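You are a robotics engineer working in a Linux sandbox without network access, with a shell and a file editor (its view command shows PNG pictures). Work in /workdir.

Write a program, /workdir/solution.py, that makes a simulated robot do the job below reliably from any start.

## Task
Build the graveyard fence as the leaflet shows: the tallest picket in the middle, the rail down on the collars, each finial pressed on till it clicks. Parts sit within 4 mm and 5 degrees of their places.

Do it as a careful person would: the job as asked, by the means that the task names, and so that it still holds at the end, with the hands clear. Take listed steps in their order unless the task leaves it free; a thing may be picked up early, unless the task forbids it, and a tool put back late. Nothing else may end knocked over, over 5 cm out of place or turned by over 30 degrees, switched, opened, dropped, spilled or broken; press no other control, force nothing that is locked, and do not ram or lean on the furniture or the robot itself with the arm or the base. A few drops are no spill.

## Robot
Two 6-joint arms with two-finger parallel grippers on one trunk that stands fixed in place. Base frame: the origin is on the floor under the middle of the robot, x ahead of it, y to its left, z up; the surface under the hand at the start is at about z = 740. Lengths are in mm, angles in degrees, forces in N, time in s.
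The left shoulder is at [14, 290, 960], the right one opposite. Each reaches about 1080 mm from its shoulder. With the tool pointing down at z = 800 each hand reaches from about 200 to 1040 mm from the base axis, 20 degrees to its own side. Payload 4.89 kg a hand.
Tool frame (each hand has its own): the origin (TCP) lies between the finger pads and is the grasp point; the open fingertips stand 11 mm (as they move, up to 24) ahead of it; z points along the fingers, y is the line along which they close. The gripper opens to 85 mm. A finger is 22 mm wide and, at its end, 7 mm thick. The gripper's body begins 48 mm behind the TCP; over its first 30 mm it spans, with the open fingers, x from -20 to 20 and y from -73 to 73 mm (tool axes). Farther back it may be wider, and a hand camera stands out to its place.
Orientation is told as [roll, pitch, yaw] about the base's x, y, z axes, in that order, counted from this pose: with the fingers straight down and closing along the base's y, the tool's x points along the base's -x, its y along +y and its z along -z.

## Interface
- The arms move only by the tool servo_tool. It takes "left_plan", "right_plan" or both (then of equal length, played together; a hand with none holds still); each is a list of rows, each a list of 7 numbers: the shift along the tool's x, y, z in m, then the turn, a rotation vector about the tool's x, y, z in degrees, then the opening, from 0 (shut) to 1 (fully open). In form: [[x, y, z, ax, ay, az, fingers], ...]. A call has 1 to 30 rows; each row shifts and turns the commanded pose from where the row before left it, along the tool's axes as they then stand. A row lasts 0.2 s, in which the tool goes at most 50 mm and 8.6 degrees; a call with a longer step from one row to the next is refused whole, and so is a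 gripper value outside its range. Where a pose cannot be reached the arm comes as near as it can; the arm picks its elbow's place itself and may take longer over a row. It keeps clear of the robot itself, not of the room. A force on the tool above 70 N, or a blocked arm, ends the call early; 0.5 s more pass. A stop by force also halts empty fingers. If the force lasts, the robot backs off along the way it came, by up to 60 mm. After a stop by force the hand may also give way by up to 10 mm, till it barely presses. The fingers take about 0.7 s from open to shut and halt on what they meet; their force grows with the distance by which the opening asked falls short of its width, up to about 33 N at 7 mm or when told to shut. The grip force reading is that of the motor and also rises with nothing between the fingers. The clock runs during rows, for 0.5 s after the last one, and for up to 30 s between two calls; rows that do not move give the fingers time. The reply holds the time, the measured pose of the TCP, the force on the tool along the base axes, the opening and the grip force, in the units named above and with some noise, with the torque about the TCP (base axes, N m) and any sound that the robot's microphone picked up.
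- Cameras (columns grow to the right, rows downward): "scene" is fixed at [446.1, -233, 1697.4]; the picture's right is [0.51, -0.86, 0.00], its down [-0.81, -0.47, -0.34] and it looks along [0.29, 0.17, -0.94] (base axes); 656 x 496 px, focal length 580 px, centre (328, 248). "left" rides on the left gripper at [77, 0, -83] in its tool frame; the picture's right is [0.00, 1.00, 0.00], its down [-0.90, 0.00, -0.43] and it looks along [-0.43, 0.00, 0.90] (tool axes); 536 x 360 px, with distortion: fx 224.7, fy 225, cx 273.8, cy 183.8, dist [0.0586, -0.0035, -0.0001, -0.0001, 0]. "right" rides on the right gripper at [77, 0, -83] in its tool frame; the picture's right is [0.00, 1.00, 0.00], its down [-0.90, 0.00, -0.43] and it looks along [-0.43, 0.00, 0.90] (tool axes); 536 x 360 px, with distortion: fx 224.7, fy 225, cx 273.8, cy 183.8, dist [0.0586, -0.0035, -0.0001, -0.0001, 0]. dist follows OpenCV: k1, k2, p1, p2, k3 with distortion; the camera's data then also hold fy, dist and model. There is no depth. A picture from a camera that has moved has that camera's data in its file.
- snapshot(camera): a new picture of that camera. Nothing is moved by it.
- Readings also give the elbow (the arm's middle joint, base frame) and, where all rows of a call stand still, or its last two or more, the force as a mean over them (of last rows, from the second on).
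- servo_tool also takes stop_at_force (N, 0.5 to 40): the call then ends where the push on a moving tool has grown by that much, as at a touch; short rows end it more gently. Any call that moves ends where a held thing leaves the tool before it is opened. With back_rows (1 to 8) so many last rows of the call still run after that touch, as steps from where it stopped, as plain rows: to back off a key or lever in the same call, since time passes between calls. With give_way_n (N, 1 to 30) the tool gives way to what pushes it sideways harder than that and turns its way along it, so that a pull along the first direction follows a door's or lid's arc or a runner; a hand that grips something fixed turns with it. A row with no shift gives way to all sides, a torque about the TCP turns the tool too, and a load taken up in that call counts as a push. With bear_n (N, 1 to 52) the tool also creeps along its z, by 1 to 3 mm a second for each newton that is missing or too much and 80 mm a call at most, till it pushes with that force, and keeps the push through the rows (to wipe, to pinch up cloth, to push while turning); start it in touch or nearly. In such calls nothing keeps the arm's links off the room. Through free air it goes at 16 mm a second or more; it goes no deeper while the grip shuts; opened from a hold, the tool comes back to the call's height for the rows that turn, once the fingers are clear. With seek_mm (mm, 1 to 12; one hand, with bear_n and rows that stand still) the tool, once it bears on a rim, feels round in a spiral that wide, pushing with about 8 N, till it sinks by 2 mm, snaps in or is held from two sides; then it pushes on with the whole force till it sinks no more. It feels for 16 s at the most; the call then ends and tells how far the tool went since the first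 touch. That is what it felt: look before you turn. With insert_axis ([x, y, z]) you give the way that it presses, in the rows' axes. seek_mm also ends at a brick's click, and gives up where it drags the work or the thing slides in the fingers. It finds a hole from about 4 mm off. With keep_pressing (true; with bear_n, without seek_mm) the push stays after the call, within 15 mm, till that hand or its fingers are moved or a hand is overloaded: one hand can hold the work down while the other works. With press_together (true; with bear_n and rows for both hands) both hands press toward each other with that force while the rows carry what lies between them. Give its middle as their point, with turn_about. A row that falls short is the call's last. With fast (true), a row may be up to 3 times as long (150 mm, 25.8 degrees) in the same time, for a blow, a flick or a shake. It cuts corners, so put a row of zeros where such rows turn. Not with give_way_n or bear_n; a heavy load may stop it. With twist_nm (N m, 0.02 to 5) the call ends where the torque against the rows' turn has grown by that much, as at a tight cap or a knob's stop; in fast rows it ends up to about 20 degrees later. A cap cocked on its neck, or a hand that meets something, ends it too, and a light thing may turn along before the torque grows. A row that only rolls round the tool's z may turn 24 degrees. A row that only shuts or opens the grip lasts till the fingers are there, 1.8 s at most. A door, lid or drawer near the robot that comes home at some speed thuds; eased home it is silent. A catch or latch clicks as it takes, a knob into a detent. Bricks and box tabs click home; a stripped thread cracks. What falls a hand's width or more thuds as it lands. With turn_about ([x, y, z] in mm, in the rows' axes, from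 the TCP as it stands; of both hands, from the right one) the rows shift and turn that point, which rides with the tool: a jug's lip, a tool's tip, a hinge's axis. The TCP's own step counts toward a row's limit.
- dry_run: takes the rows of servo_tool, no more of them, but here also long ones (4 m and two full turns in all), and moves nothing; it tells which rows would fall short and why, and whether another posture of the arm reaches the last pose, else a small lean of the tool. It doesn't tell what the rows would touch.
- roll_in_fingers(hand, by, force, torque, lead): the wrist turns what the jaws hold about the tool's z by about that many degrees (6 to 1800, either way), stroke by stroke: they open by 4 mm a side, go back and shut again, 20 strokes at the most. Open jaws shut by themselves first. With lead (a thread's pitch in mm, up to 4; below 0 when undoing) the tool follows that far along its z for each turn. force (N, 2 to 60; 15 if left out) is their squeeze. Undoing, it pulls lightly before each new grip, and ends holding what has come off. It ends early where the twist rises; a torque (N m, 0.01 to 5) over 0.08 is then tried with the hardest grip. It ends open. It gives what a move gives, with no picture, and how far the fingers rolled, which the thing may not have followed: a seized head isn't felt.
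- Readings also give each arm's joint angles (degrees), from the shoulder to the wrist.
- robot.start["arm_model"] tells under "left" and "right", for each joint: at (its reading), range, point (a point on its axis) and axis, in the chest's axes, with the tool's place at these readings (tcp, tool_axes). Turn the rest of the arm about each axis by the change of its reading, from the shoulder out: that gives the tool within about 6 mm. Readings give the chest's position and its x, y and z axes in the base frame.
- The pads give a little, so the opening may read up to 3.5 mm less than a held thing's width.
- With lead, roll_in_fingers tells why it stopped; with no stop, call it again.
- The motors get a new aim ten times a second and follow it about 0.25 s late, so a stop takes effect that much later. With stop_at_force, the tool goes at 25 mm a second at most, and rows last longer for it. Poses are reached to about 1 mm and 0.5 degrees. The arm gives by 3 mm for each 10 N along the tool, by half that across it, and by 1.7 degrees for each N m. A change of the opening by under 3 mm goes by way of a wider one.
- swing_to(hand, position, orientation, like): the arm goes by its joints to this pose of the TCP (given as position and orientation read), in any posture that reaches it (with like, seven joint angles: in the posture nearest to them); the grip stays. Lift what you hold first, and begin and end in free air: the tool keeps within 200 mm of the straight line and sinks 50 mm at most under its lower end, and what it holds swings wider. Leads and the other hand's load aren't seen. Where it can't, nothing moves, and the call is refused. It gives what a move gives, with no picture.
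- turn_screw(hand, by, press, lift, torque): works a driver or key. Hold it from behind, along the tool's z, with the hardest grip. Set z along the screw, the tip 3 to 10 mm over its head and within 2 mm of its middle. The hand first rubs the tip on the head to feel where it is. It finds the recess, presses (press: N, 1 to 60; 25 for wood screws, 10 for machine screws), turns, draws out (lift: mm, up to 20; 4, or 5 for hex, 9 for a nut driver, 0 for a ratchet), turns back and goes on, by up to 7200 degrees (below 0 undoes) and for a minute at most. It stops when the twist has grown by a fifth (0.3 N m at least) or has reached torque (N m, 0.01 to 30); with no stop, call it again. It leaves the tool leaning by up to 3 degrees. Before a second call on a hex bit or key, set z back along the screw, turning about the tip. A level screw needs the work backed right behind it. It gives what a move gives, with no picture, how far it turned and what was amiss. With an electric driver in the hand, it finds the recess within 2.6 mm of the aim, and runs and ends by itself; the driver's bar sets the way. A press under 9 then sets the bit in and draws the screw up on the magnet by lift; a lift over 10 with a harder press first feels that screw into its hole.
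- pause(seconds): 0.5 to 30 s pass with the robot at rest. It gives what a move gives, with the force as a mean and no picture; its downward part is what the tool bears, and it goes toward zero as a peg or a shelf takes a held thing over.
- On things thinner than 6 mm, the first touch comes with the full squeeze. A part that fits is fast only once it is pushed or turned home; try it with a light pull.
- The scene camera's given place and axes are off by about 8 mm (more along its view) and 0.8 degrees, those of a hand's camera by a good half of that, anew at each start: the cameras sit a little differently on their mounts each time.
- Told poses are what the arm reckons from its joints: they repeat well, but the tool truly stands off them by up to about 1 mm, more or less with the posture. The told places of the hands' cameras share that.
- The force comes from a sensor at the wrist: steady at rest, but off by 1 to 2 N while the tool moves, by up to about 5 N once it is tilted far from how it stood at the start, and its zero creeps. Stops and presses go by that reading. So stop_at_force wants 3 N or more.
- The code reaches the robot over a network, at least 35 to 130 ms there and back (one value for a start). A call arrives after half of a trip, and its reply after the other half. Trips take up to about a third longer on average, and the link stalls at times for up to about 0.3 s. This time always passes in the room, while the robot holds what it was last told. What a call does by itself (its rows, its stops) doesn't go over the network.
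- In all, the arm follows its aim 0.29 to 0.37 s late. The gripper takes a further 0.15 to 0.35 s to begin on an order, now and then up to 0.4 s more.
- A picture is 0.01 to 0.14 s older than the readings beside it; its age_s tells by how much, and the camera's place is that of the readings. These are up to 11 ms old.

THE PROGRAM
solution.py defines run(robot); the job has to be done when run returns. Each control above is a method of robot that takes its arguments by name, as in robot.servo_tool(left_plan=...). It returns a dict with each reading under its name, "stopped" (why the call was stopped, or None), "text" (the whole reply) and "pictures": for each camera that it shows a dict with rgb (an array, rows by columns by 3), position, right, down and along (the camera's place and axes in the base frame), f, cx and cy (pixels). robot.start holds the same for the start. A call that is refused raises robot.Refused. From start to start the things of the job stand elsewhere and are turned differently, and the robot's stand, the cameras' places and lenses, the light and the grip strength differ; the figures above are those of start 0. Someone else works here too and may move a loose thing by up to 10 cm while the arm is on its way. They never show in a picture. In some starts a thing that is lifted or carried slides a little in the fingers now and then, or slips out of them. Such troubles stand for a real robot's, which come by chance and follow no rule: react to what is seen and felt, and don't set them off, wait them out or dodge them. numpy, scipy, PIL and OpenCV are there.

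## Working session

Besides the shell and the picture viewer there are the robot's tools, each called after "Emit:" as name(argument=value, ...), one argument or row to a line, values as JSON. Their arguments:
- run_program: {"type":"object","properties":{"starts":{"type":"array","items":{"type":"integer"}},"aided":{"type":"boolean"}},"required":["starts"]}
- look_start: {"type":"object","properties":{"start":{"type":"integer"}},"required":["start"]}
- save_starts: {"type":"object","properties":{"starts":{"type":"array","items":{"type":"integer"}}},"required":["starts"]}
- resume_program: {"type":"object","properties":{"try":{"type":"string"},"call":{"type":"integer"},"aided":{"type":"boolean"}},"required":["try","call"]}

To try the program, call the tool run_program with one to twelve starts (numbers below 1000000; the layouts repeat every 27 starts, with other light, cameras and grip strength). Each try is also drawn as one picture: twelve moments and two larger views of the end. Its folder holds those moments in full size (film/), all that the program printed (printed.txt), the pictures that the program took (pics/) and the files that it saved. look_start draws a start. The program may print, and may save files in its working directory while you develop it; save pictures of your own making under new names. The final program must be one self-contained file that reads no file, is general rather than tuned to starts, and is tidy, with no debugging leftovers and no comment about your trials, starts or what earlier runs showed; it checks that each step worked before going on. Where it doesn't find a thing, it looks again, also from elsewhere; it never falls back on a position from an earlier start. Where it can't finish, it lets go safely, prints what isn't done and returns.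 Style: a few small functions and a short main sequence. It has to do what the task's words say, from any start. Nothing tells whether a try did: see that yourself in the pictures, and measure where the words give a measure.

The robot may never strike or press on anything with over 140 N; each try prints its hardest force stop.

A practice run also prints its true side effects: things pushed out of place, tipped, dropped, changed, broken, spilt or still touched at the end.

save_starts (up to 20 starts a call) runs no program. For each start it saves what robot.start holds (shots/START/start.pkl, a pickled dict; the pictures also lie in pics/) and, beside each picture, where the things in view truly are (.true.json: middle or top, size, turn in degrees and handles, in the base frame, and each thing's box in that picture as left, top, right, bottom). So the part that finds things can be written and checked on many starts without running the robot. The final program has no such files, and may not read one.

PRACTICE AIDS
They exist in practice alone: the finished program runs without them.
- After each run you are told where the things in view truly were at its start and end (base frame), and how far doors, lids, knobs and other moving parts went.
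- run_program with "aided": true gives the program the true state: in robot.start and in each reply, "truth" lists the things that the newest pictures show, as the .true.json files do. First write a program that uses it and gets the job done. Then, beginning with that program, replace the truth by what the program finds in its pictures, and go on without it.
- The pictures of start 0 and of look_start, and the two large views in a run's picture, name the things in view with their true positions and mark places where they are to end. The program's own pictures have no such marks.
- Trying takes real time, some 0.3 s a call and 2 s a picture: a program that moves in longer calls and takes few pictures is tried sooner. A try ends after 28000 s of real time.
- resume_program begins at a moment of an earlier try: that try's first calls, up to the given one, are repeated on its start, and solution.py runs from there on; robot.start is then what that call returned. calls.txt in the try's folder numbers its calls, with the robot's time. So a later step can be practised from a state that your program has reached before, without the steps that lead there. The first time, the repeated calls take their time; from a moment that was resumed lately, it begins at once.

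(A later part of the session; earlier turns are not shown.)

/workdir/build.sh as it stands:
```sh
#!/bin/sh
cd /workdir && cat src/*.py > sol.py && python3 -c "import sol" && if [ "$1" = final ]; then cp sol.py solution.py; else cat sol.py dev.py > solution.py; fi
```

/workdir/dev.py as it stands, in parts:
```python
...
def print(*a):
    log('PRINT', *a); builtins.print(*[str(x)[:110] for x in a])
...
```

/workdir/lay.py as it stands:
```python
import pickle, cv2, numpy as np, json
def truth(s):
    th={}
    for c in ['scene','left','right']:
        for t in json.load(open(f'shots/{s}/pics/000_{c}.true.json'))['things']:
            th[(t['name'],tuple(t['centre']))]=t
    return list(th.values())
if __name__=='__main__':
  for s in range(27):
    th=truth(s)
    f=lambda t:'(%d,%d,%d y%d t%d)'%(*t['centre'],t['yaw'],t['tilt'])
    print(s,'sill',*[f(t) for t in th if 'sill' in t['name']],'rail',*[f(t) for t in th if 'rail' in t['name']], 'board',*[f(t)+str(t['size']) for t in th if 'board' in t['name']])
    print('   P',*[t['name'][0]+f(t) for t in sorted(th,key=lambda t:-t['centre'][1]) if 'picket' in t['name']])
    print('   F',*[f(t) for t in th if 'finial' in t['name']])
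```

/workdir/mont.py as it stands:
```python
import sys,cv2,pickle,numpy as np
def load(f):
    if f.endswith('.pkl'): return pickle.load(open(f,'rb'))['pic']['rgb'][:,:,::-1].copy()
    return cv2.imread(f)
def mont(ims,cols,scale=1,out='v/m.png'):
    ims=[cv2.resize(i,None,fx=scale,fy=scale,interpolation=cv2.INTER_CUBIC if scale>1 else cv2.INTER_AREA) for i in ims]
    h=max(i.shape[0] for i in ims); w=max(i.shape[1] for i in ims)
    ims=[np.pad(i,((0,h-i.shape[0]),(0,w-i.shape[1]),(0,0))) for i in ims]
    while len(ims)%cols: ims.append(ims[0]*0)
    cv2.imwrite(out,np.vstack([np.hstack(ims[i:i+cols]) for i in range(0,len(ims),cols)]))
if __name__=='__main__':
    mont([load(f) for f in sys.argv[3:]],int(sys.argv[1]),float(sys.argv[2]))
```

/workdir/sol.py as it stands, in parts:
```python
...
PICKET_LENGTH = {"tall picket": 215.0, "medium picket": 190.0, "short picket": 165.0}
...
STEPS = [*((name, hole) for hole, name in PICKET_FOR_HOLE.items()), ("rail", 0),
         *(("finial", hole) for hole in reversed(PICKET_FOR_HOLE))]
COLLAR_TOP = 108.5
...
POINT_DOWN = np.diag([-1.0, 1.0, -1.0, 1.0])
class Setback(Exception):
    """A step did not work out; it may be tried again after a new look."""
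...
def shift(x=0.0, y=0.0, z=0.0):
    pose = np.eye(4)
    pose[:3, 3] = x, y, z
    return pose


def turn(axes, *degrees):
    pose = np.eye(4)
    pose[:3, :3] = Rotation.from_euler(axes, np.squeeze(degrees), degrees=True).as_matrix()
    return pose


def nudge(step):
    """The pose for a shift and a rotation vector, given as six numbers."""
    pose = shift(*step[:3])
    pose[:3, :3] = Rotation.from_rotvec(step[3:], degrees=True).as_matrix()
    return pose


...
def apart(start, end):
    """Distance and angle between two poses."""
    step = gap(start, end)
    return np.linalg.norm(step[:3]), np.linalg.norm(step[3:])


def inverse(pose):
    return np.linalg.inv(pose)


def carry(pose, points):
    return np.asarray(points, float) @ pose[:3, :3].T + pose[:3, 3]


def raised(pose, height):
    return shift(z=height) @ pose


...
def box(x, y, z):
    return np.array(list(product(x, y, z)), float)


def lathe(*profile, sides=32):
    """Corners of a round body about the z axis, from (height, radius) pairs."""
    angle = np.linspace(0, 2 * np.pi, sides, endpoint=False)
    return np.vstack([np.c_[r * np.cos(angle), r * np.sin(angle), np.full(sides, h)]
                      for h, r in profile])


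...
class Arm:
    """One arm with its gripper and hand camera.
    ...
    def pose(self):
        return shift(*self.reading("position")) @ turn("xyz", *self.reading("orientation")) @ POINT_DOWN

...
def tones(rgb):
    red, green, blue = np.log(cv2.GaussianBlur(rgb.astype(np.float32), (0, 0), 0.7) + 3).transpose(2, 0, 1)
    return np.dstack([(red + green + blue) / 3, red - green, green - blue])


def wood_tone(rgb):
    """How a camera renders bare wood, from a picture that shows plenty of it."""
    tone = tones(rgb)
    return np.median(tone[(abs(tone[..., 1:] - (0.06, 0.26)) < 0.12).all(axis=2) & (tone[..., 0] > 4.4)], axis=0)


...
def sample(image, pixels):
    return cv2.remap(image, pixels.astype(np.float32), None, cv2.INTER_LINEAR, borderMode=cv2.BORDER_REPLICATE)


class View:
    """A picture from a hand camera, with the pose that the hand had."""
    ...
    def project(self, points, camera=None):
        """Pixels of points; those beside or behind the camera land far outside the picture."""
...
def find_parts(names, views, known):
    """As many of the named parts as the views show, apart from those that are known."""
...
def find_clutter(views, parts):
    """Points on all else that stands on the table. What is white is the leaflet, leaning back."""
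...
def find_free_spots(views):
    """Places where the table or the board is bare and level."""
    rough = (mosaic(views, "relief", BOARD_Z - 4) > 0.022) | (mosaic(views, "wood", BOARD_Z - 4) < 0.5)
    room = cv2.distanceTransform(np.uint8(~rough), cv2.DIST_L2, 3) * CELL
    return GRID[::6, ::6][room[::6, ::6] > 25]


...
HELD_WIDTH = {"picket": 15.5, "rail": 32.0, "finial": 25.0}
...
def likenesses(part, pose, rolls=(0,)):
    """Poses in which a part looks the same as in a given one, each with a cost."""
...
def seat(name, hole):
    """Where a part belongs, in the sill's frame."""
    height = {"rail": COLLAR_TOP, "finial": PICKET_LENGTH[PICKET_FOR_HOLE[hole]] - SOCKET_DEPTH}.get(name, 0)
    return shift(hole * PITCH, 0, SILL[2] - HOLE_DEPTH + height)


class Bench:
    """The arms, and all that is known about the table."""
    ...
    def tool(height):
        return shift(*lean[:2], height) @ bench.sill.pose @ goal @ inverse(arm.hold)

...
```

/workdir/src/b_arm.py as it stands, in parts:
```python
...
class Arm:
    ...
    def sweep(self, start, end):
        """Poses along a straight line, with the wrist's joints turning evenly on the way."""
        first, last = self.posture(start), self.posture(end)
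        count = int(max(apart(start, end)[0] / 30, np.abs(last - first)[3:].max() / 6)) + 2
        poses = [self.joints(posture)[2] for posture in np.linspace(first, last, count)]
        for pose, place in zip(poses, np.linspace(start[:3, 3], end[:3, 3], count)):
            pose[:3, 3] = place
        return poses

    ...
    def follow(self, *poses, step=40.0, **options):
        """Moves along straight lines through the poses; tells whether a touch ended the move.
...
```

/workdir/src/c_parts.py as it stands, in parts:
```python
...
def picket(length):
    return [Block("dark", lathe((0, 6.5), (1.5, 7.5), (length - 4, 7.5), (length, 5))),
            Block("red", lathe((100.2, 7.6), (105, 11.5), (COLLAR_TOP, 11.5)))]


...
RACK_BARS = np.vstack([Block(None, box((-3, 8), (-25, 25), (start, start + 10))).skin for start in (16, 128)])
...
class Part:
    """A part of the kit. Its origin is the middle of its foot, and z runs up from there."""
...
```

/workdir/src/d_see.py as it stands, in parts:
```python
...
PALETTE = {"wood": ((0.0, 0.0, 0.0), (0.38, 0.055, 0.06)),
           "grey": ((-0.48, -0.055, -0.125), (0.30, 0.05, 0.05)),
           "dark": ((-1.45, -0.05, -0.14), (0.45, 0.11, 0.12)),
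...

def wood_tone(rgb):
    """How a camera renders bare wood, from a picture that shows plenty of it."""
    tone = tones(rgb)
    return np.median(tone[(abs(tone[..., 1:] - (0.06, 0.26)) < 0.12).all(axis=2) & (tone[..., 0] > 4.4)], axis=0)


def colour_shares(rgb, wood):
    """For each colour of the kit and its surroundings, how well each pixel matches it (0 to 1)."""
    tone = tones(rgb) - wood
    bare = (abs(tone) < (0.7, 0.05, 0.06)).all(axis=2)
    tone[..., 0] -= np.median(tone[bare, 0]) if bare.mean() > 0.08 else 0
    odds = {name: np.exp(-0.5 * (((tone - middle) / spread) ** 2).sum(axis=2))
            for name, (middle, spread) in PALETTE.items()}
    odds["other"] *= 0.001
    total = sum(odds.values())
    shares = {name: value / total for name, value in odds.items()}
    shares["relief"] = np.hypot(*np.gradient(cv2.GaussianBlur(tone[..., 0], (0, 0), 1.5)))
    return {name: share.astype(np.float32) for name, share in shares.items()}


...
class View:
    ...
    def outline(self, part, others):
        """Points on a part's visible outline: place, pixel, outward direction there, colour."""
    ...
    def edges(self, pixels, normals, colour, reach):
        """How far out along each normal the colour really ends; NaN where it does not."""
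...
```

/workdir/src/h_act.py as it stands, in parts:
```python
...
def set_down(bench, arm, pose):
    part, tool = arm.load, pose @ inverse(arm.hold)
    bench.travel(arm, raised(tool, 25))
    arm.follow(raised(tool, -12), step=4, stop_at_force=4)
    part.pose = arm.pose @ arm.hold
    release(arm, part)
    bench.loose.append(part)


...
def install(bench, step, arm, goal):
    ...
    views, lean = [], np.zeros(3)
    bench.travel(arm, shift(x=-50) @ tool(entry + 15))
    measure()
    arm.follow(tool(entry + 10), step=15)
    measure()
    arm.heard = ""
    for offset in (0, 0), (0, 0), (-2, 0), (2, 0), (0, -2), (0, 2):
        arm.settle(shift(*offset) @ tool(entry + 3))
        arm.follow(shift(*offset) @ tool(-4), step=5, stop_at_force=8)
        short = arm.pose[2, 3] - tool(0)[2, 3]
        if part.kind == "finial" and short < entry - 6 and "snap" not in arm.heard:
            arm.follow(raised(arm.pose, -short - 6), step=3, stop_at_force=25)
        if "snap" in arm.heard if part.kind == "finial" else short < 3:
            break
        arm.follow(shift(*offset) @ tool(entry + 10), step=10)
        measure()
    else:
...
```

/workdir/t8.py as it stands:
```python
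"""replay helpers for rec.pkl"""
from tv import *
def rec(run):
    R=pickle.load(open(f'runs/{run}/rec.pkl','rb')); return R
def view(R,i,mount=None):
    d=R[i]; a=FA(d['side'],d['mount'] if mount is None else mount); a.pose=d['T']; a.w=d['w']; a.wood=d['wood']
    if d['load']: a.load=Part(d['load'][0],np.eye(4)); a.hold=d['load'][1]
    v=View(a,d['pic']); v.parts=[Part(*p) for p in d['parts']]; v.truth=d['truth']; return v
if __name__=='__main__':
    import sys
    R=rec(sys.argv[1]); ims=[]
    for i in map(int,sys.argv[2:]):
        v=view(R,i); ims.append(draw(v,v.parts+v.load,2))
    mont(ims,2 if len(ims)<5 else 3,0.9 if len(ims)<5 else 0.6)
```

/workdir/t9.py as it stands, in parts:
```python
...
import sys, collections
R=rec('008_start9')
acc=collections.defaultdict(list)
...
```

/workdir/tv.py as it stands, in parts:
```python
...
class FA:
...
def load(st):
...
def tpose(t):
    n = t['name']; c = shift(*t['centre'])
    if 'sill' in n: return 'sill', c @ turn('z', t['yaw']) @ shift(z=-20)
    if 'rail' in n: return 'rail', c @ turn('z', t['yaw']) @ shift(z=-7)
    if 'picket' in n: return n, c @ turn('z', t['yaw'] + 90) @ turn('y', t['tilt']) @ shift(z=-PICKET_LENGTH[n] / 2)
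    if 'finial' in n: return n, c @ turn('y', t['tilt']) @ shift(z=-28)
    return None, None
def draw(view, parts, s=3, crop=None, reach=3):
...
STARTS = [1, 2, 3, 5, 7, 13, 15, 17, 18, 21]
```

```bash
cd /workdir && cat > t11.py <<'EOF'
from tv import *
import lay
def wood2(rgb):
    tone = tones(rgb).reshape(-1, 3)
    tone = tone[(tone[:, 0] > np.median(tone[:, 0])) & (abs(tone[:, 1] - 0.08) < 0.16) & (tone[:,2]<0.5)]
    return np.median(tone[tone[:, 2] > np.percentile(tone[:, 2], 85) - 0.09], axis=0)
A=[]
def one(pic,s,tag):
    cam=shift(*pic['position']); cam[:3,:3]=np.transpose([pic['right'],pic['down'],pic['along']])
    a=FA('left',shift(77,0,-83)@turn('y',-25.5)@turn('z',90)); a.pose=cam@inverse(a.mount); a.w=85; a.wood=wood_tone(pic['rgb'])
    v=View(a,pic)
    pts=carry(s,box(np.linspace(-160,160,40),(-30,-20,20,30),(40,)))
    px=v.project(pts); ok=sample(v.margin,px[None])[0]>8
    if ok.sum()<20: return
    g=np.median(sample(tones(v.rgb),px[None])[0][ok],axis=0)
    A.append(np.r_[g-a.wood,g-wood2(pic['rgb']),g])
for st in range(27):
    S=pickle.load(open(f'shots/{st}/start.pkl','rb'))
    s=[tpose(t)[1] for t in lay.truth(st) if 'sill' in t['name']][0]
    for side in ('left','right'): one(S['pictures'][side],s,(st,side))
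A=np.array(A); np.set_printoptions(precision=3)
print(len(A)); print(np.percentile(A,[0,5,25,50,75,95,100],axis=0))
EOF
python3 t11.py; python3 - <<'EOF'
import sys; sys.path.insert(0,'/workdir')
from t8 import *
R=rec('009_start0'); print(R[20]['truth'][:3])
EOF
```

```text
54
[[-0.345 -0.094 -0.203 -0.398 -0.076 -0.158  4.348 -0.081 -0.054]
 [-0.339 -0.085 -0.17  -0.364 -0.073 -0.152  4.463 -0.053 -0.003]
 [-0.303 -0.075 -0.154 -0.323 -0.07  -0.146  4.56  -0.037  0.032]
 [-0.284 -0.07  -0.143 -0.31  -0.068 -0.141  4.641 -0.015  0.052]
 [-0.256 -0.066 -0.137 -0.288 -0.066 -0.133  4.767  0.006  0.074]
 [-0.187 -0.056 -0.123 -0.243 -0.062 -0.127  4.841  0.039  0.105]
 [ 0.013 -0.044 -0.091 -0.238 -0.051 -0.124  4.935  0.077  0.139]]
[{'name': 'fence sill', 'centre': [928.0, -131.0, 760.0], 'size': [340.0, 89.0, 40.0], 'yaw': -88.0, 'tilt': 0, 'foot_top_z': [740.0, 780.0]}, {'name': 'short picket', 'centre': [690.0, 113.0, 765.0], 'size': [23.0, 23.0, 165.0], 'yaw': -88.0, 'tilt': 90, 'foot_top_z': [753.0, 776.0]}, {'name': 'medium picket', 'centre': [707.0, 14.0, 765.0], 'size': [23.0, 23.0, 190.0], 'yaw': -88.0, 'tilt': 90, 'foot_top_z': [753.0, 776.0]}]
```

```bash
cd /workdir && python3 - <<'EOF'
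p='src/d_see.py'; s=open(p).read()
old=s[s.index("def wood_tone"):s.index("def colour_shares")]
s=s.replace(old,'''def wood_tone(rgb):
    """How a camera renders bare wood: the yellowest of the bright, pale colours in a picture of the table."""
    tone = tones(rgb).reshape(-1, 3)
    tone = tone[(tone[:, 0] > np.median(tone[:, 0])) & (abs(tone[:, 1] - 0.08) < 0.16) & (tone[:, 2] < 0.5)]
    return np.median(tone[tone[:, 2] > np.percentile(tone[:, 2], 85) - 0.09], axis=0)


''')
s=s.replace('''"grey": ((-0.48, -0.055, -0.125)''','''"grey": ((-0.48, -0.062, -0.135)''')
s=s.replace('''    shares["relief"]''','''    shares["grey"] += shares["white"] / 2
    shares["relief"]''')
open(p,'w').write(s)
p='t8.py'; s=open(p).read()
s=s.replace("a.wood=d['wood']","a.wood=wood_tone([r for r in R if r['side']==d['side']][0]['pic']['rgb'])")
open(p,'w').write(s)
EOF
./build.sh; cat > t12.py <<'EOF'
from t8 import *
import collections
for run in ('008_start9','009_start1','009_start0','009_start15'):
  R=rec(run); acc=collections.defaultdict(list)
  for i in range(7,min(len(R),60)):
    v=view(R,i); cam=v.tool@v.arm.mount; eye=cam[:3,3]
    P=v.parts+v.load
    for p in P:
        if p.kind!='picket' or np.linalg.norm(p.middle-eye)>330: continue
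        ts=[t for t in v.truth if t['name']==p.name]
        if not ts: continue
        c=carry(p.pose,(0,0,PICKET_LENGTH[p.name]/2)); t=min(ts,key=lambda t:np.linalg.norm(t['centre']-c))
        if np.linalg.norm(t['centre']-c)>6: continue
        p.pose=shift(*(t['centre']-c))@p.pose
        for pts,px,n,col in v.outline(p,[q for q in P if q is not p]):
            if col!='dark': continue
            l=carry(inverse(p.pose),pts); m=(l[:,2]>8)&(l[:,2]<95)
            if m.sum()<40: continue
            e=v.edges(px,n,col,4)[m]; l=l[m]; w=l[:,:2]@l[0,:2]>0
            if min(w.sum(),(~w).sum())<15: continue
            out=np.cross(p.pose[:3,2],pts[m]-eye); out/=np.linalg.norm(out,axis=1)[:,None]
            sc=abs(((v.project(pts[m]+0.1*out)-px[m])*n[m]).sum(1))/0.1   # px per mm
            r=(np.nanmedian(e[w])+np.nanmedian(e[~w]))/2
            k='held' if p in v.load else 'up' if p.pose[2,2]>.9 else 'lie'
            acc[v.arm.side[0],k,round(np.median(sc)*2)/2].append((r,r/np.median(sc)))
  print(run,' | '.join('%s %s %.1f n%d %.2fpx %.2fmm sd%.2f'%(*k,len(a),*np.nanmedian(a,axis=0),np.nanstd(np.array(a)[:,0])) for k,a in sorted(acc.items()) if len(a)>2))
EOF
python3 t12.py
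```

```text
008_start9 l held 2.0 n6 0.66px 0.36mm sd0.10 | l lie 1.0 n4 0.50px 0.42mm sd0.03 | l lie 1.5 n4 0.33px 0.23mm sd0.34 | l up 1.0 n20 0.29px 0.29mm sd0.15 | l up 1.5 n6 0.47px 0.31mm sd0.11 | l up 2.0 n5 0.72px 0.39mm sd0.08 | r held 1.5 n4 0.71px 0.42mm sd0.04 | r lie 1.0 n4 0.59px 0.50mm sd0.04 | r up 1.0 n6 0.45px 0.39mm sd0.05 | r up 1.5 n5 0.69px 0.45mm sd0.07
009_start1 l held 2.0 n6 0.74px 0.39mm sd0.09 | l lie 1.0 n3 0.55px 0.46mm sd0.04 | l lie 1.5 n5 0.51px 0.38mm sd0.04 | l lie 2.5 n3 0.74px 0.33mm sd0.25 | l up 1.0 n10 0.42px 0.34mm sd0.24 | l up 1.5 n5 0.43px 0.33mm sd0.12 | l up 2.0 n5 0.64px 0.34mm sd0.07 | r held 1.5 n4 0.60px 0.35mm sd0.09 | r lie 1.0 n4 0.50px 0.43mm sd0.01 | r up 1.0 n19 0.30px 0.29mm sd0.09 | r up 1.5 n11 0.52px 0.36mm sd0.12 | r up 2.0 n3 0.81px 0.45mm sd0.09
009_start0 l held 2.0 n5 0.64px 0.37mm sd0.11 | l lie 1.0 n7 0.56px 0.50mm sd0.09 | l lie 1.5 n4 0.61px 0.44mm sd0.28 | l lie 2.0 n4 0.83px 0.40mm sd0.26 | l lie 2.5 n3 1.47px 0.54mm sd0.44 | l up 1.0 n4 0.21px 0.19mm sd0.04 | l up 1.5 n7 0.47px 0.33mm sd0.06 | r held 2.0 n4 1.11px 0.55mm sd0.13 | r lie 1.5 n4 0.75px 0.54mm sd0.04 | r up 1.5 n3 0.64px 0.47mm sd0.05
009_start15 l held 1.5 n24 0.47px 0.28mm sd0.11 | l lie 1.0 n7 0.57px 0.51mm sd0.06 | l lie 1.5 n8 0.53px 0.42mm sd0.18 | l lie 2.0 n4 0.77px 0.41mm sd0.13/workdir/t12.py:23: RuntimeWarning: All-NaN slice encountered
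  r=(np.nanmedian(e[w])+np.nanmedian(e[~w]))/2
```

```bash
cd /workdir && grep -v miss runs/009_start1/log.txt | sed -n '48,400p' | grep -E "^(TAKE|INSTALL|SET_|PRINT|found)|stop_at|fit (finial|rail)" | cut -c1-150 | awk 'NR<=16 || NR>=28' | head -110
```

```text
  fit finial [0, 1, 2, 3, 4, 5, 6] 7 166 moved [ 1.4  0.2  3.8 -0.   0.2  0. ] err [-99.1 -18.6 211.6] tilt 0.2/0
found 11 of 11 t[591 195 763] m[581  45 763] s[570  -5 764] m[581  95 763] r[ 657 -208  764] s[569 145 763] f[882 -44 762] f[ 568 -119  771] f[ 603 -3
SET_ASIDE finial real 124 cpu 23
TAKE finial right cost 0.1 at [882.2 -44.3 762. ] lean 25 grasp [-7.6  0.  35.3] real 124 cpu 23
  fit finial [15] 106 6 moved [-0.3 -0.1 -0.4  0.   0.  -0. ] err [ 0.9 -0.5 -1.3] tilt 0.0/0
  fit finial [15] 106 6 moved [ 0.3 -0.  -0.3  0.   0.  -0.1] err [ 1.2 -0.4 -1.6] tilt 0.0/0
   send 40 r 9 {'stop_at_force': 6} t121 [874.5 -46.3 773.6] F [-0.1  0.2 -0.2] w 46.4  
  fit finial [16] 74 26 moved [-1.6  0.3  1.   0.   0.  -0.4] err [-0.4 -0.5 -0.5] tilt 0.0/0
  fit finial [15, 16] 184 30 moved [ 0.3 -0.1 -0.   0.   0.  -0.6] err [-0.1 -0.5 -0.5] tilt 0.0/0
  fit finial [17] 52 7 moved [ 1.2  0.1  0.4 -0.1 -0.4  0. ] err [ 1.   0.3 -0.3] tilt 0.5/0
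SET_DOWN [ 516. -174.  749.] real 150 cpu 24
   send 47 r 11 {'stop_at_force': 4} t134 [ 507.4 -176.4  783.5] F [0.1 0.5 0.4] w 25.2  TOUCH
TAKE tall picket left cost 1.4 at [590.8 195.4 763.5] lean 58 grasp [-15.3   0.   81.5] real 165 cpu 24
   send 55 l 8 {'stop_at_force': 6} t154 [565.5 194.9 778.8] F [-1.3 -0.2 -0.1] w 34.4  
INSTALL ('tall picket', 0) real 186 cpu 25
   send 66 l 9 {'stop_at_force': 8} t172 [769.2 -56.3 829.4] F [1.7 0.2 4.4] w 15.5  TOUCH
   send 121 r 9 {'stop_at_force': 8} t287 [ 771.3 -196.9  828.6] F [-0.5  0.8  0.6] w 15.5  
TAKE short picket left cost 0.9 at [569.2 145.2 763.3] lean 50 grasp [-13.8   0.   83.6] real 340 cpu 32
   send 129 l 9 {'stop_at_force': 6} t306 [567.  144.9 778.1] F [-1.7 -0.1 -0.6] w 33.6  
INSTALL ('short picket', 2) real 360 cpu 32
   send 139 l 9 {'stop_at_force': 8} t322 [769.3  72.  832.2] F [2.1 0.2 2.3] w 15.5  TOUCH
TAKE rail left cost 0.7 at [ 657.5 -208.4  764.3] lean 4 grasp [-113.3    0.    25. ] real 381 cpu 33
  fit rail [43] 147 0 moved [-0.4  0.9 -0.5 -1.1  0.5  0.2] err [ 0.5 -0.1 -0.1] tilt 1.8/0
  fit rail [43] 147 0 moved [ 0.1 -0.1 -0.3 -0.6 -0.1 -0. ] err [ 0.5 -0.2 -0.4] tilt 1.2/0
   send 147 l 8 {'stop_at_force': 6} t338 [657.1 -95.6 782.3] F [-0.2 -0.8  1.3] w 50.4  
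  fit rail [44] 72 0 moved [ 0.8 -0.1 -0.5 -0.5 -0.5 -0. ] err [ 0.5 -0.9 -0.9] tilt 0.7/0
  fit rail [43, 44] 220 1 moved [ 0.1 -0.  -0.8 -0.3  0.2  0. ] err [ 0.5 -1.  -1.7] tilt 0.4/0
INSTALL ('rail', 0) real 397 cpu 33
  fit rail [45] 50 1 moved [ 0.2 -0.2 -0.5 -0.   0.3 -0.1] err [ 0.6 -0.8 -2.1] tilt 0.3/0
  fit rail [46] 53 0 moved [ 0.1 -0.  -0.1 -0.  -0.1  0. ] err [ 0.9 -0.3 -1.5] tilt 0.2/0
   send 157 l 24 {'stop_at_force': 8} t355 [781.5  50.4 880.2] F [-0.7 -1.1  5.7] w 31.9  
  fit rail [47] 138 0 moved [-0.  -0.6 -0.3  0.2  0.  -0. ] err [ 0.5 -0.1 -1. ] tilt 0.1/0
TAKE finial right cost 0.2 at [ 602.6 -353.1  771.2] lean 25 grasp [-7.6  0.  35.3] real 420 cpu 34
  fit finial [48] 106 7 moved [-0.4 -0.2 -0.3  0.   0.  -0.1] err [ 0.1 -0.2 -1. ] tilt 0.0/0
  fit finial [48] 107 7 moved [ 0.2 -0.  -0.2  0.   0.  -0.1] err [ 0.4 -0.2 -1.2] tilt 0.0/0
   send 166 r 9 {'stop_at_force': 6} t376 [ 595.7 -351.3  783.1] F [-0.6  0.2 -0.4] w 46.4  
  fit finial [49] 110 13 moved [ 1.   0.2  0.2  0.   0.  -0.6] err [ 1.4 -0.2 -1. ] tilt 0.0/0
  fit finial [48, 49] 219 17 moved [-1.6 -0.1  0.6  0.   0.  -0.8] err [-0.2  0.  -0.4] tilt 0.0/0
INSTALL ('finial', 2) real 441 cpu 35
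  fit finial [50] 55 6 moved [ 0.2 -0.1 -0.3 -0.2 -0.4  0. ] err [ 0.3 -0.8 -0. ] tilt 0.4/0
  fit finial [51] 54 5 moved [ 0.3  0.2  0.   0.2 -1.1 -0. ] err [-0.1 -0.3 -0.2] tilt 1.5/0
   send 177 r 6 {'stop_at_force': 8} t393 [774.1  65.7 933.2] F [0.4 0.2 6.7] w 25.2 snap 
  fit finial [52] 106 7 moved [ 0.2 -0.2  0.5  0.   0.  -0. ] err [-0.2 -0.8 -0.4] tilt 0.2/0
TAKE finial right cost 0.1 at [ 515.8 -174.4  771.5] lean 25 grasp [-7.6  0.  35.3] real 464 cpu 36
  fit finial [53] 107 5 moved [-0.4  0.1 -0.3 -0.  -0.  -0.1] err [ 0.3 -0.4 -0.7] tilt 0.3/0
  fit finial [53] 107 5 moved [ 0.3  0.  -0.2 -0.  -0.  -0.1] err [ 0.6 -0.4 -1. ] tilt 0.3/0
   send 184 r 8 {'stop_at_force': 6} t406 [ 508.5 -176.3  782.9] F [ 0.   0.1 -0.7] w 46.0  
  fit finial [54] 107 16 moved [ 1.   0.1  0.  -0.  -0.  -0.5] err [ 1.6 -0.1 -1. ] tilt 0.3/0
  fit finial [53, 54] 216 18 moved [-1.2 -0.   0.5 -0.  -0.  -0.8] err [ 0.4 -0.4 -0.5] tilt 0.3/0
INSTALL ('finial', -2) real 479 cpu 36
  fit finial [55] 56 5 moved [ 0.4  0.2 -0.1  0.3 -1.   0. ] err [ 0.1  0.1 -0.5] tilt 1.1/0
  fit finial [56] 52 8 moved [-0.6  0.2  0.3  0.4 -0.1 -0. ] err [-1.  -0.1 -0.8] tilt 0.6/1
   send 194 r 6 {'stop_at_force': 8} t421 [ 778.8 -196.2  932.8] F [0.1 0.1 7. ] w 25.6 snap 
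  fit finial [57] 103 8 moved [ 0.1 -0.2  0.7  0.  -0.  -0. ] err [ 0.1 -0.4 -0.1] tilt 0.1/0
TAKE finial right cost 0.2 at [ 567.9 -118.9  771.3] lean 25 grasp [-7.6  0.  35.3] real 497 cpu 37
  fit finial [58] 107 8 moved [-0.9 -0.2 -0.3  0.   0.  -0.3] err [ 0.1 -0.3 -0.9] tilt 0.0/0
  fit finial [58] 107 8 moved [ 0.2  0.  -0.2  0.   0.  -0.2] err [ 0.3 -0.2 -1.2] tilt 0.0/0
   send 201 r 8 {'stop_at_force': 6} t434 [ 559.6 -121.2  783.3] F [-0.2 -0.1 -0.6] w 45.6  
  fit finial [59] 107 14 moved [ 1.   0.1  0.1  0.   0.  -0. ] err [ 1.3  0.1 -1.1] tilt 0.0/0
  fit finial [58, 59] 219 17 moved [-1.4 -0.   0.5  0.   0.  -0.6] err [-0.1 -0.3 -0.6] tilt 0.0/0
INSTALL ('finial', 1) real 507 cpu 37
  fit finial [60] 57 6 moved [ 1.1 -0.   0.4 -0.1 -1.   0. ] err [ 1.2 -0.1 -0.3] tilt 1.3/0
  fit finial [61] 57 6 moved [-0.2  0.1  0.1  0.1 -0.6 -0. ] err [-0.2 -0.3 -1. ] tilt 0.7/1
   send 212 r 6 {'stop_at_force': 8} t449 [774.1  -0.  957.6] F [ 0.1 -0.5  6.8] w 26.0 snap 
  fit finial [62] 96 17 moved [ 0.8  0.1  0.4 -0.1  0.   0. ] err [-0.  -0.4 -0.6] tilt 0.1/0
TAKE finial right cost 0.2 at [ 507.6 -261.7  771.6] lean 25 grasp [-7.6  0.  35.3] real 526 cpu 38
  fit finial [63] 107 8 moved [-0.4 -0.5 -0.3  0.   0.  -0. ] err [ 0.1 -0.1 -0.7] tilt 0.0/0
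  fit finial [63] 108 7 moved [ 0.3 -0.  -0.2  0.   0.  -0.1] err [ 0.3 -0.2 -0.9] tilt 0.0/0
   send 219 r 9 {'stop_at_force': 6} t462 [ 500.2 -259.2  783.8] F [-0.5 -0.1  0.2] w 46.4  
  fit finial [64] 109 13 moved [ 1.1  0.4 -0.1  0.   0.   0. ] err [ 1.4 -0.3 -1. ] tilt 0.0/0
  fit finial [63, 64] 216 20 moved [-1.3 -0.1  0.5  0.   0.  -0.9] err [ 0.2  0.1 -0.5] tilt 0.0/0
INSTALL ('finial', -1) real 538 cpu 39
  fit finial [65] 55 9 moved [ 0.4  0.1 -0.   0.1 -1.   0. ] err [ 0.5 -0.1 -0.8] tilt 1.2/0
  fit finial [66] 54 8 moved [-0.1  0.2  0.1  0.2 -0.7  0. ] err [-0.  -0.1 -0. ] tilt 1.0/1
   send 228 r 6 {'stop_at_force': 8} t477 [ 775.4 -130.8  958.1] F [ 0.1 -0.6  6.7] w 26.0 snap 
  fit finial [67] 101 12 moved [-0.3 -0.   0.  -0.3 -0.  -0. ] err [ 0.4 -0.  -0.8] tilt 0.3/0
TAKE finial right cost 0.2 at [ 505.5 -341.4  771.4] lean 25 grasp [-7.6  0.  35.3] real 555 cpu 39
  fit finial [68] 106 6 moved [ 0.5 -0.6 -0.4  0.   0.  -0.1] err [ 0.5 -0.2 -0.9] tilt 0.0/0
  fit finial [68] 106 6 moved [ 0.3 -0.  -0.3  0.   0.  -0.1] err [ 0.8 -0.4 -1.2] tilt 0.0/0
   send 235 r 9 {'stop_at_force': 6} t490 [ 500.  -338.   783.3] F [-0.6 -0.3  0.4] w 46.4  
  fit finial [69] 99 22 moved [ 1.3  0.2  0.   0.   0.  -0.8] err [ 1.9 -1.  -1.2] tilt 0.0/0
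  fit finial [68, 69] 213 22 moved [-1.6 -0.1  0.6  0.   0.  -0.3] err [ 0.6 -0.1 -0.6] tilt 0.0/0
INSTALL ('finial', 0) real 569 cpu 40
  fit finial [70] 53 6 moved [ 0.3 -0.1  0.3 -0.6 -0.8 -0. ] err [ 0.9 -0.1 -0.6] tilt 0.7/1
  fit finial [71] 51 8 moved [-0.3  0.1  0.2 -0.  -0.5 -0. ] err [-0.   0.1 -0.1] tilt 0.5/1
   send 246 r 6 {'stop_at_force': 8} t507 [775.4 -66.8 982.5] F [-0.1  0.2  7.3] w 25.2 snap 
  fit finial [72] 103 10 moved [ 0.5  0.1 -0.1 -0.1 -0.1  0. ] err [ 0.9 -0.2 -1.4] tilt 0.1/0
PRINT The fence is built.
```

View /workdir/runs/009_start1/film.png

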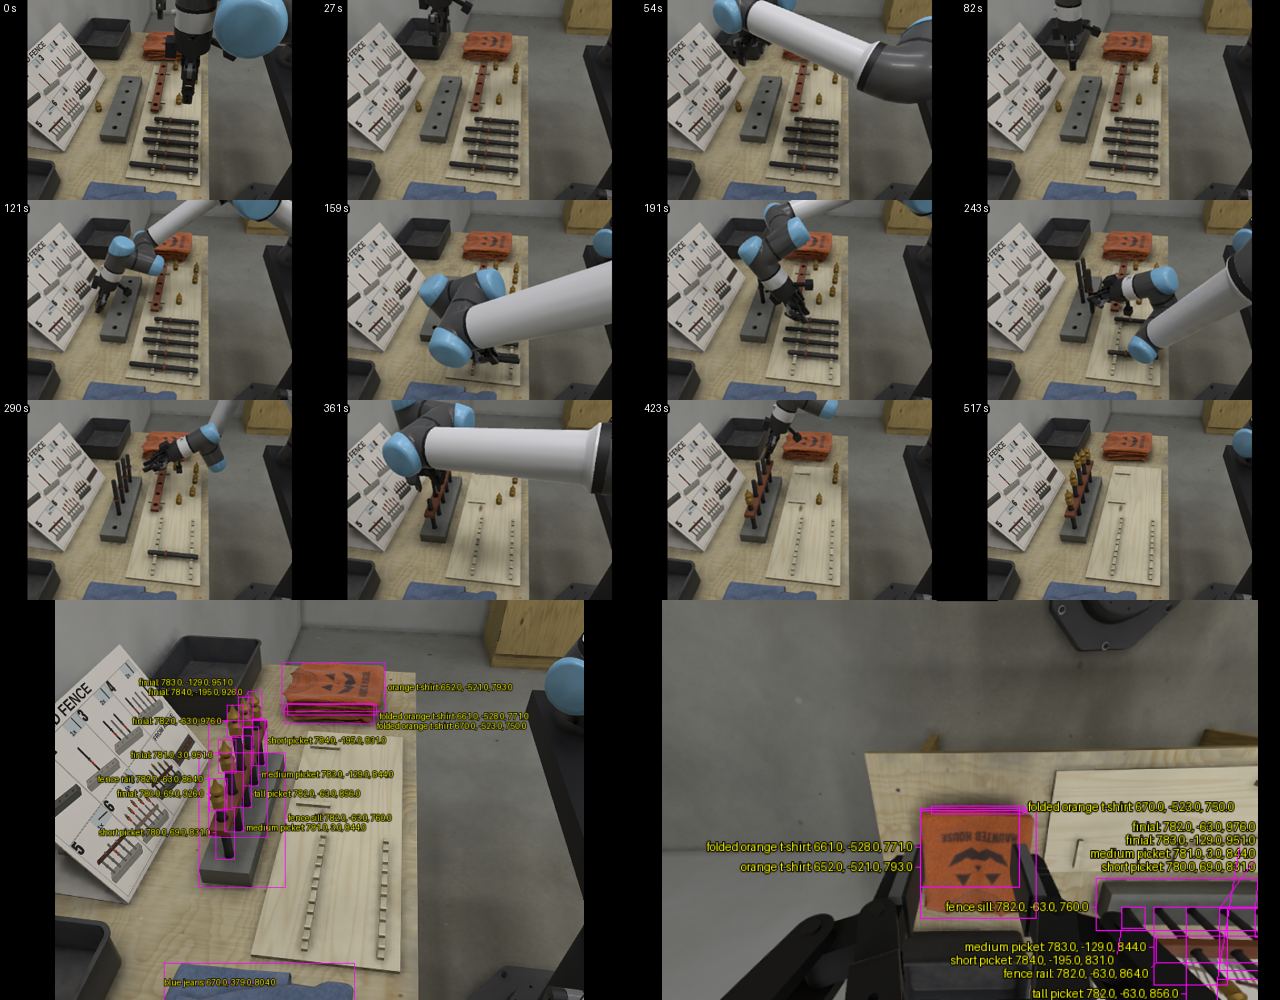

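```bash
cd /workdir && python3 - <<'EOF'
p='src/c_parts.py'; s=open(p).read()
s=s.replace("lathe((0, 6.5), (1.5, 7.5), (length - 4, 7.5), (length, 5))","lathe((-0.2, 6.7), (1.3, 7.9), (length - 4, 7.9), (length, 5.4))").replace("lathe((100.2, 7.6), (105, 11.5)","lathe((100.4, 8), (104.7, 11.6)").replace("(COLLAR_TOP, 11.5)","(COLLAR_TOP, 11.6)")
open(p,'w').write(s)
p='src/h_act.py'; s=open(p).read()
s=s.replace('''    arm.follow(raised(tool, -12), step=4, stop_at_force=4)
''','''    if not arm.follow(raised(tool, -20), step=4, stop_at_force=4):
        raise Setback(f"nothing bears the {part.name} there")
''')
s=s.replace("step=5, stop_at_force=8)","step=5, stop_at_force=12)")
open(p,'w').write(s)
p='src/b_arm.py'; s=open(p).read()
s=s.replace("apart(start, end)[0] / 30, np.abs(last - first)[3:].max() / 6))","apart(start, end)[0] / 39, np.abs(last - first)[3:].max() / 6))")
open(p,'w').write(s)
EOF
./build.sh; python3 - <<'EOF'
import lay
for s in range(27):
    T=lay.truth(s); 
    sill=[t for t in T if 'sill' in t['name']][0]
    print(s,sill['centre'][:2],sill['yaw'],'|',' '.join('%s%s t%d y%d'%(t['name'],t['centre'],t['tilt'],t['yaw']) for t in T if ('finial' in t['name'] and (t['tilt']>3 or t['centre'][2]<776)) or ('rail' in t['name'] and (t['tilt']>0 or t['centre'][2]!=764)) or ('picket' in t['name'] and t['centre'][2]!=765)))
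EOF
python3 - <<'EOF'
from t8 import *
ims=[]
for st in (5,18):
    arms,V,T=load(st)
    for v in [v for v in V if v.name=='survey'][3:7:3]:
        ims.append(draw(v,[],2))
mont(ims,2,0.8)
EOF
```

```text
0 [928.0, -131.0] -88.0 | 
1 [782.0, -63.0] -89.0 | finial[881.0, -44.0, 768.0] t0 y-41
2 [817.0, 125.0] -84.0 | finial[786.0, -128.0, 768.0] t0 y38
3 [863.0, -147.0] -81.0 | fence rail[681.0, -226.0, 761.0] t2 y100 finial[515.0, -292.0, 768.0] t0 y-47
4 [761.0, -83.0] -89.0 | finial[684.0, -326.0, 768.0] t0 y124 finial[434.0, -440.0, 768.0] t0 y-162
5 [814.0, 119.0] 87.0 | finial[461.0, -76.0, 768.0] t0 y-169 finial[814.0, -165.0, 768.0] t0 y-174 finial[779.0, -84.0, 752.0] t96 y-62
6 [768.0, -271.0] -86.0 | finial[439.0, -565.0, 768.0] t0 y-155
7 [814.0, -183.0] 87.0 | finial[460.0, -221.0, 768.0] t0 y-139 finial[469.0, -394.0, 768.0] t0 y171
8 [737.0, -65.0] -89.0 | finial[418.0, -161.0, 768.0] t0 y27
9 [760.0, -54.0] -90.0 | finial[410.0, -187.0, 768.0] t0 y141 finial[412.0, -21.0, 768.0] t0 y108
10 [866.0, -290.0] -87.0 | finial[531.0, -183.0, 768.0] t0 y86 finial[540.0, -566.0, 768.0] t0 y-19
11 [885.0, -93.0] 92.0 | finial[524.0, -125.0, 768.0] t0 y159 finial[513.0, -48.0, 768.0] t0 y-179
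12 [788.0, -236.0] -87.0 | 
13 [814.0, -12.0] -90.0 | 
14 [885.0, -83.0] -91.0 | finial[575.0, -240.0, 768.0] t0 y90
15 [944.0, -165.0] -88.0 | finial[567.0, -378.0, 768.0] t0 y131
16 [749.0, -186.0] 87.0 | finial[418.0, -365.0, 768.0] t0 y9
17 [785.0, -39.0] -91.0 | finial[866.0, 24.0, 768.0] t0 y60 finial[474.0, -32.0, 768.0] t0 y-159 finial[489.0, -367.0, 768.0] t0 y-53
18 [869.0, -101.0] -99.0 | fence rail[526.0, -216.0, 752.0] t19 y-90 finial[515.0, -7.0, 768.0] t0 y-19
19 [769.0, -53.0] -85.0 | 
20 [823.0, -61.0] -96.0 | finial[459.0, -73.0, 768.0] t0 y-153
21 [759.0, 70.0] 99.0 | 
22 [766.0, 17.0] -94.0 | 
23 [830.0, -123.0] -89.0 | finial[497.0, -465.0, 768.0] t0 y106
24 [878.0, -163.0] 86.0 | finial[522.0, -117.0, 768.0] t0 y-65
25 [776.0, -182.0] -96.0 | finial[416.0, -277.0, 768.0] t0 y9
26 [805.0, -212.0] -84.0 | 
```

View /workdir/v/m.png

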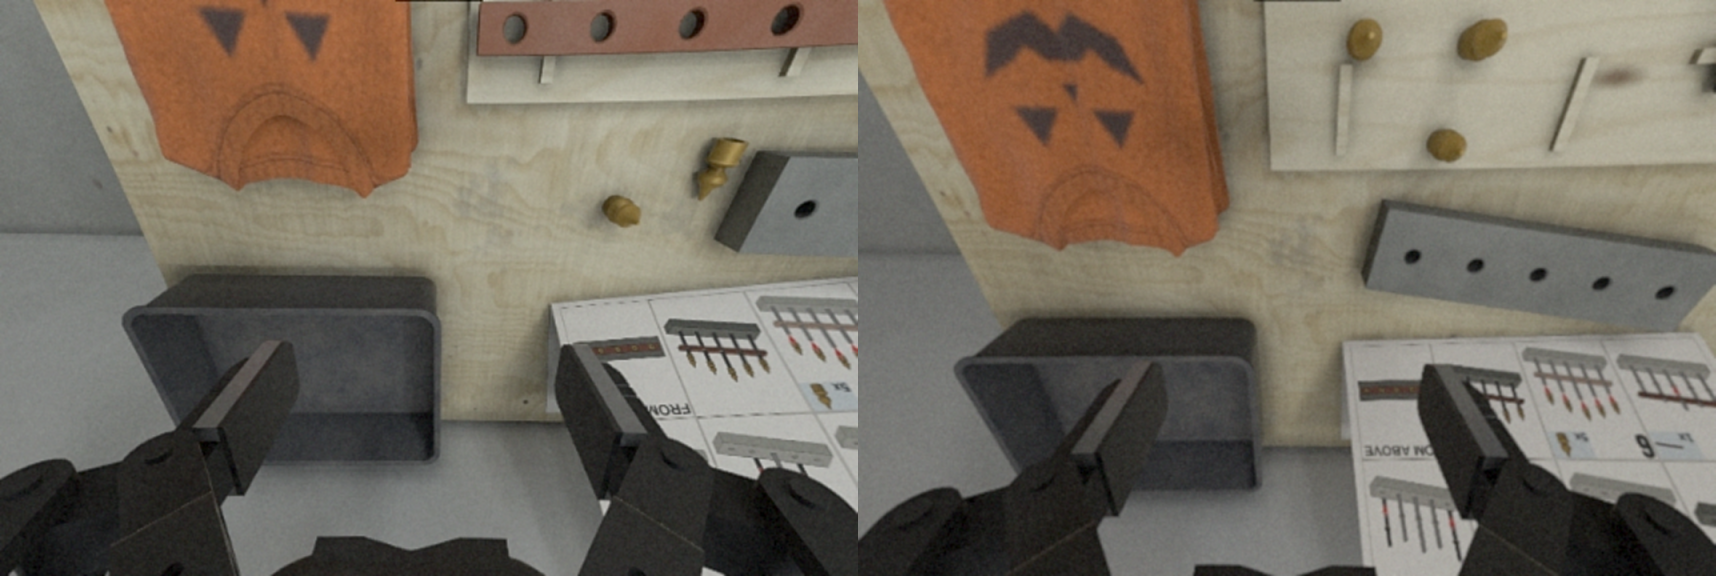

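```bash
cd /workdir && cat > t13.py <<'EOF'
"""kinematic dry run of the whole job: t13.py STARTS [seed]"""
from t8 import *
import sys, lay, os
class KR:
    def __init__(s,st):
        s.start=pickle.load(open(f'shots/{st}/start.pkl','rb')); s.r={k:v for k,v in s.start.items() if k!='pictures'}; s.rows=0
        s.T={h:shift(*s.r[h+'_position'])@turn('xyz',*s.r[h+'_orientation'])@POINT_DOWN for h in('left','right')}
    def servo_tool(s,left_plan=None,right_plan=None,**o):
        h='left' if left_plan else 'right'; arm=s.bench.arms[h=='right']
        for r in left_plan or right_plan:
            assert np.linalg.norm(r[:3])<.0501 and np.linalg.norm(r[3:6])<8.61
            s.T[h]=s.T[h]@nudge(np.r_[np.array(r[:3])*1000,r[3:6]]); s.rows+=1
        stop=None
        if o.get('stop_at_force')==4: s.T[h]=raised(s.T[h],17); stop='as was asked'
        s.r[h+'_position']=s.T[h][:3,3].tolist(); s.r[h+'_orientation']=Rotation.from_matrix((s.T[h]@POINT_DOWN)[:3,:3]).as_euler('xyz',degrees=True).tolist()
        s.r[h+'_grip_width']=r[6]*85 if r[6] else HELD_WIDTH[arm.load.kind]
        return dict(s.r,stopped=stop,heard='snap')
def views_of(st):
    if st in STARTS+[10,12]:
        M=pickle.load(open('v/mounts.pkl','rb')); arms,V,T=load(st)
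        for side in arms: arms[side].mount=M.get((st,side),arms[side].mount)
        return [v for v in V if v.name=='survey']
    import glob
    R=rec(sorted(glob.glob(f'runs/*_start{st}/rec.pkl'))[-1].split('/')[1]); return [view(R,i,[r for r in R if r['side']==R[i]['side']][-1]['mount']) for i in range(7)]
def world(st):
    P=[Part(*tpose(t)) for t in lay.truth(st) if tpose(t)[0]]
    f=f'v/world{st}.pkl'
    if not os.path.exists(f):
        S=views_of(st); sill=[p for p in P if p.name=='sill']; found=find_parts([s[0] for s in STEPS],S,sill)
        pickle.dump(([(p.name,p.pose) for p in sill+found],find_clutter(S,sill+found),find_free_spots(S)),open(f,'wb'))
    P,c,fr=pickle.load(open(f,'rb')); return [Part(*p) for p in P],c,fr
class V: pass
def dry(st,disturb=None,say=print):
    P,clutter,free=world(st); R=KR(st); out=[]; n=[0]
    def survey(b):
        R.bench=b; n[0]+=1
        if n[0]>3: raise StopIteration
        if b.sill: return
        b.sill=P[0]; b.loose=P[1:]; b.clutter,b.free_spots=clutter,free
        if b.sill.pose[1,0]<0: b.sill.pose=b.sill.pose@turn('z',180)
        for p in b.loose:
            if p.kind=='picket': b.rack=np.vstack([b.rack,carry(likenesses(p,p.pose)[0][1],RACK_BARS)])
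        if disturb: disturb(b,out)
    def inspect(b,views,steps):
        for s in steps: b.built[s]=Part(s[0],b.sill.pose@seat(*s))
    old=dict(vars(sol)),dict(vars(Bench)),Arm.look
    Bench.survey,Bench.inspect,Bench.track_sill,Bench.lean=survey,inspect,lambda *a:True,lambda *a:np.zeros(3)
    Arm.look=lambda a:None; sol.confirm=sol.check_hold=lambda *a:None
    take0=sol.take
    def take(b,p): out.append('%s%s%.1fL%d'%(p.part.name[0],p.arm.side[0].upper(),p.cost,np.degrees(np.arccos(-p.grasp[2,2]))+.5)); take0(b,p)
    sd0=sol.set_down
    def sd(b,a,p): out.append('down%s'%p[:2,3].round().astype(int).tolist()); sd0(b,a,p)
    sol.take,sol.set_down,sol.print=take,sd,lambda *a:out.append('<'+' '.join(map(str,a))[:70]+'>')
    t0=time.time()
    try: sol.run(R)
    except StopIteration: pass
    finally:
        for k in('take','set_down','confirm','check_hold'): setattr(sol,k,old[0][k])
        for k in('survey','inspect','track_sill','lean'): setattr(Bench,k,old[1][k])
        Arm.look=old[2]
    say(st,' '.join(out),'rows',R.rows,'%.0fs'%(time.time()-t0)); return out
if __name__=='__main__':
    for st in sys.argv[1:]: dry(int(st))
EOF
(python3 t13.py 5 18 17 0 > v/a.txt 2>&1 &); python3 t13.py 15 3 7 13 2>&1; sleep 20; cat v/a.txt
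```

```text
15 tL1.7L58 fR0.1L25 down[696, -120] mR6.3L66 mL2.1L58 sR2.5L58 sL1.3L58 rR4.0L4 fR0.1L25 fR0.1L25 fR0.2L25 fR0.1L25 fR0.1L25 <The fence is built.> rows 1087 11s
3 tL1.5L58 mR1.8L58 mL1.5L58 sR1.8L50 sL1.0L50 rR1.1L4 fR0.1L25 fR0.1L25 fR0.2L25 fR0.1L25 fR0.2L25 <The fence is built.> rows 1035 5s
7 tL0.9L58 mR0.9L58 mR0.8L58 sR0.1L50 sL0.3L50 rR0.9L4 fR0.1L25 fR0.0L25 fR0.2L25 fR0.2L25 fR0.5L25 <The fence is built.> rows 1023 4s
13 tL0.7L58 mL1.0L58 mL0.8L58 sL0.5L50 sL2.4L58 rL0.7L4 fR0.2L25 fR0.1L25 fR0.2L25 fR0.2L25 fR0.3L25 <The fence is built.> rows 923 7s
5 tL0.8L58 mL0.7L58 mR1.4L58 sL0.4L58 sR1.2L58 rL0.7L4 fL0.2L25 fR0.2L25 fL0.2L25 fR0.2L25 <Setback: the finial cannot be moved> <Setback: the finial cannot be moved> <Setback: the finial cannot be moved> rows 1010 6s
18 tL0.8L58 mL1.0L58 mL0.8L58 sL0.6L50 sL0.5L58 rR1.0L4 fR0.2L25 fR0.0L25 fR0.1L25 fR0.1L25 fR0.2L25 <The fence is built.> rows 966 5s
17 fR0.6L12 down[570, -102] tL0.7L58 mR1.0L58 mL0.8L58 sR0.6L58 sL0.3L58 rR0.9L4 fL0.2L25 fR0.1L25 fR0.2L25 fR0.2L25 fR0.4L12 <The fence is built.> rows 1154 4s
0 tL0.8L58 mR3.9L66 mL1.8L58 fL0.7L25 down[660, -264] sR2.0L58 sL0.5L58 rR4.4L4 fR0.2L25 fR0.0L25 fR0.4L25 fR0.5L25 fR0.1L25 <The fence is built.> rows 1104 14s
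```

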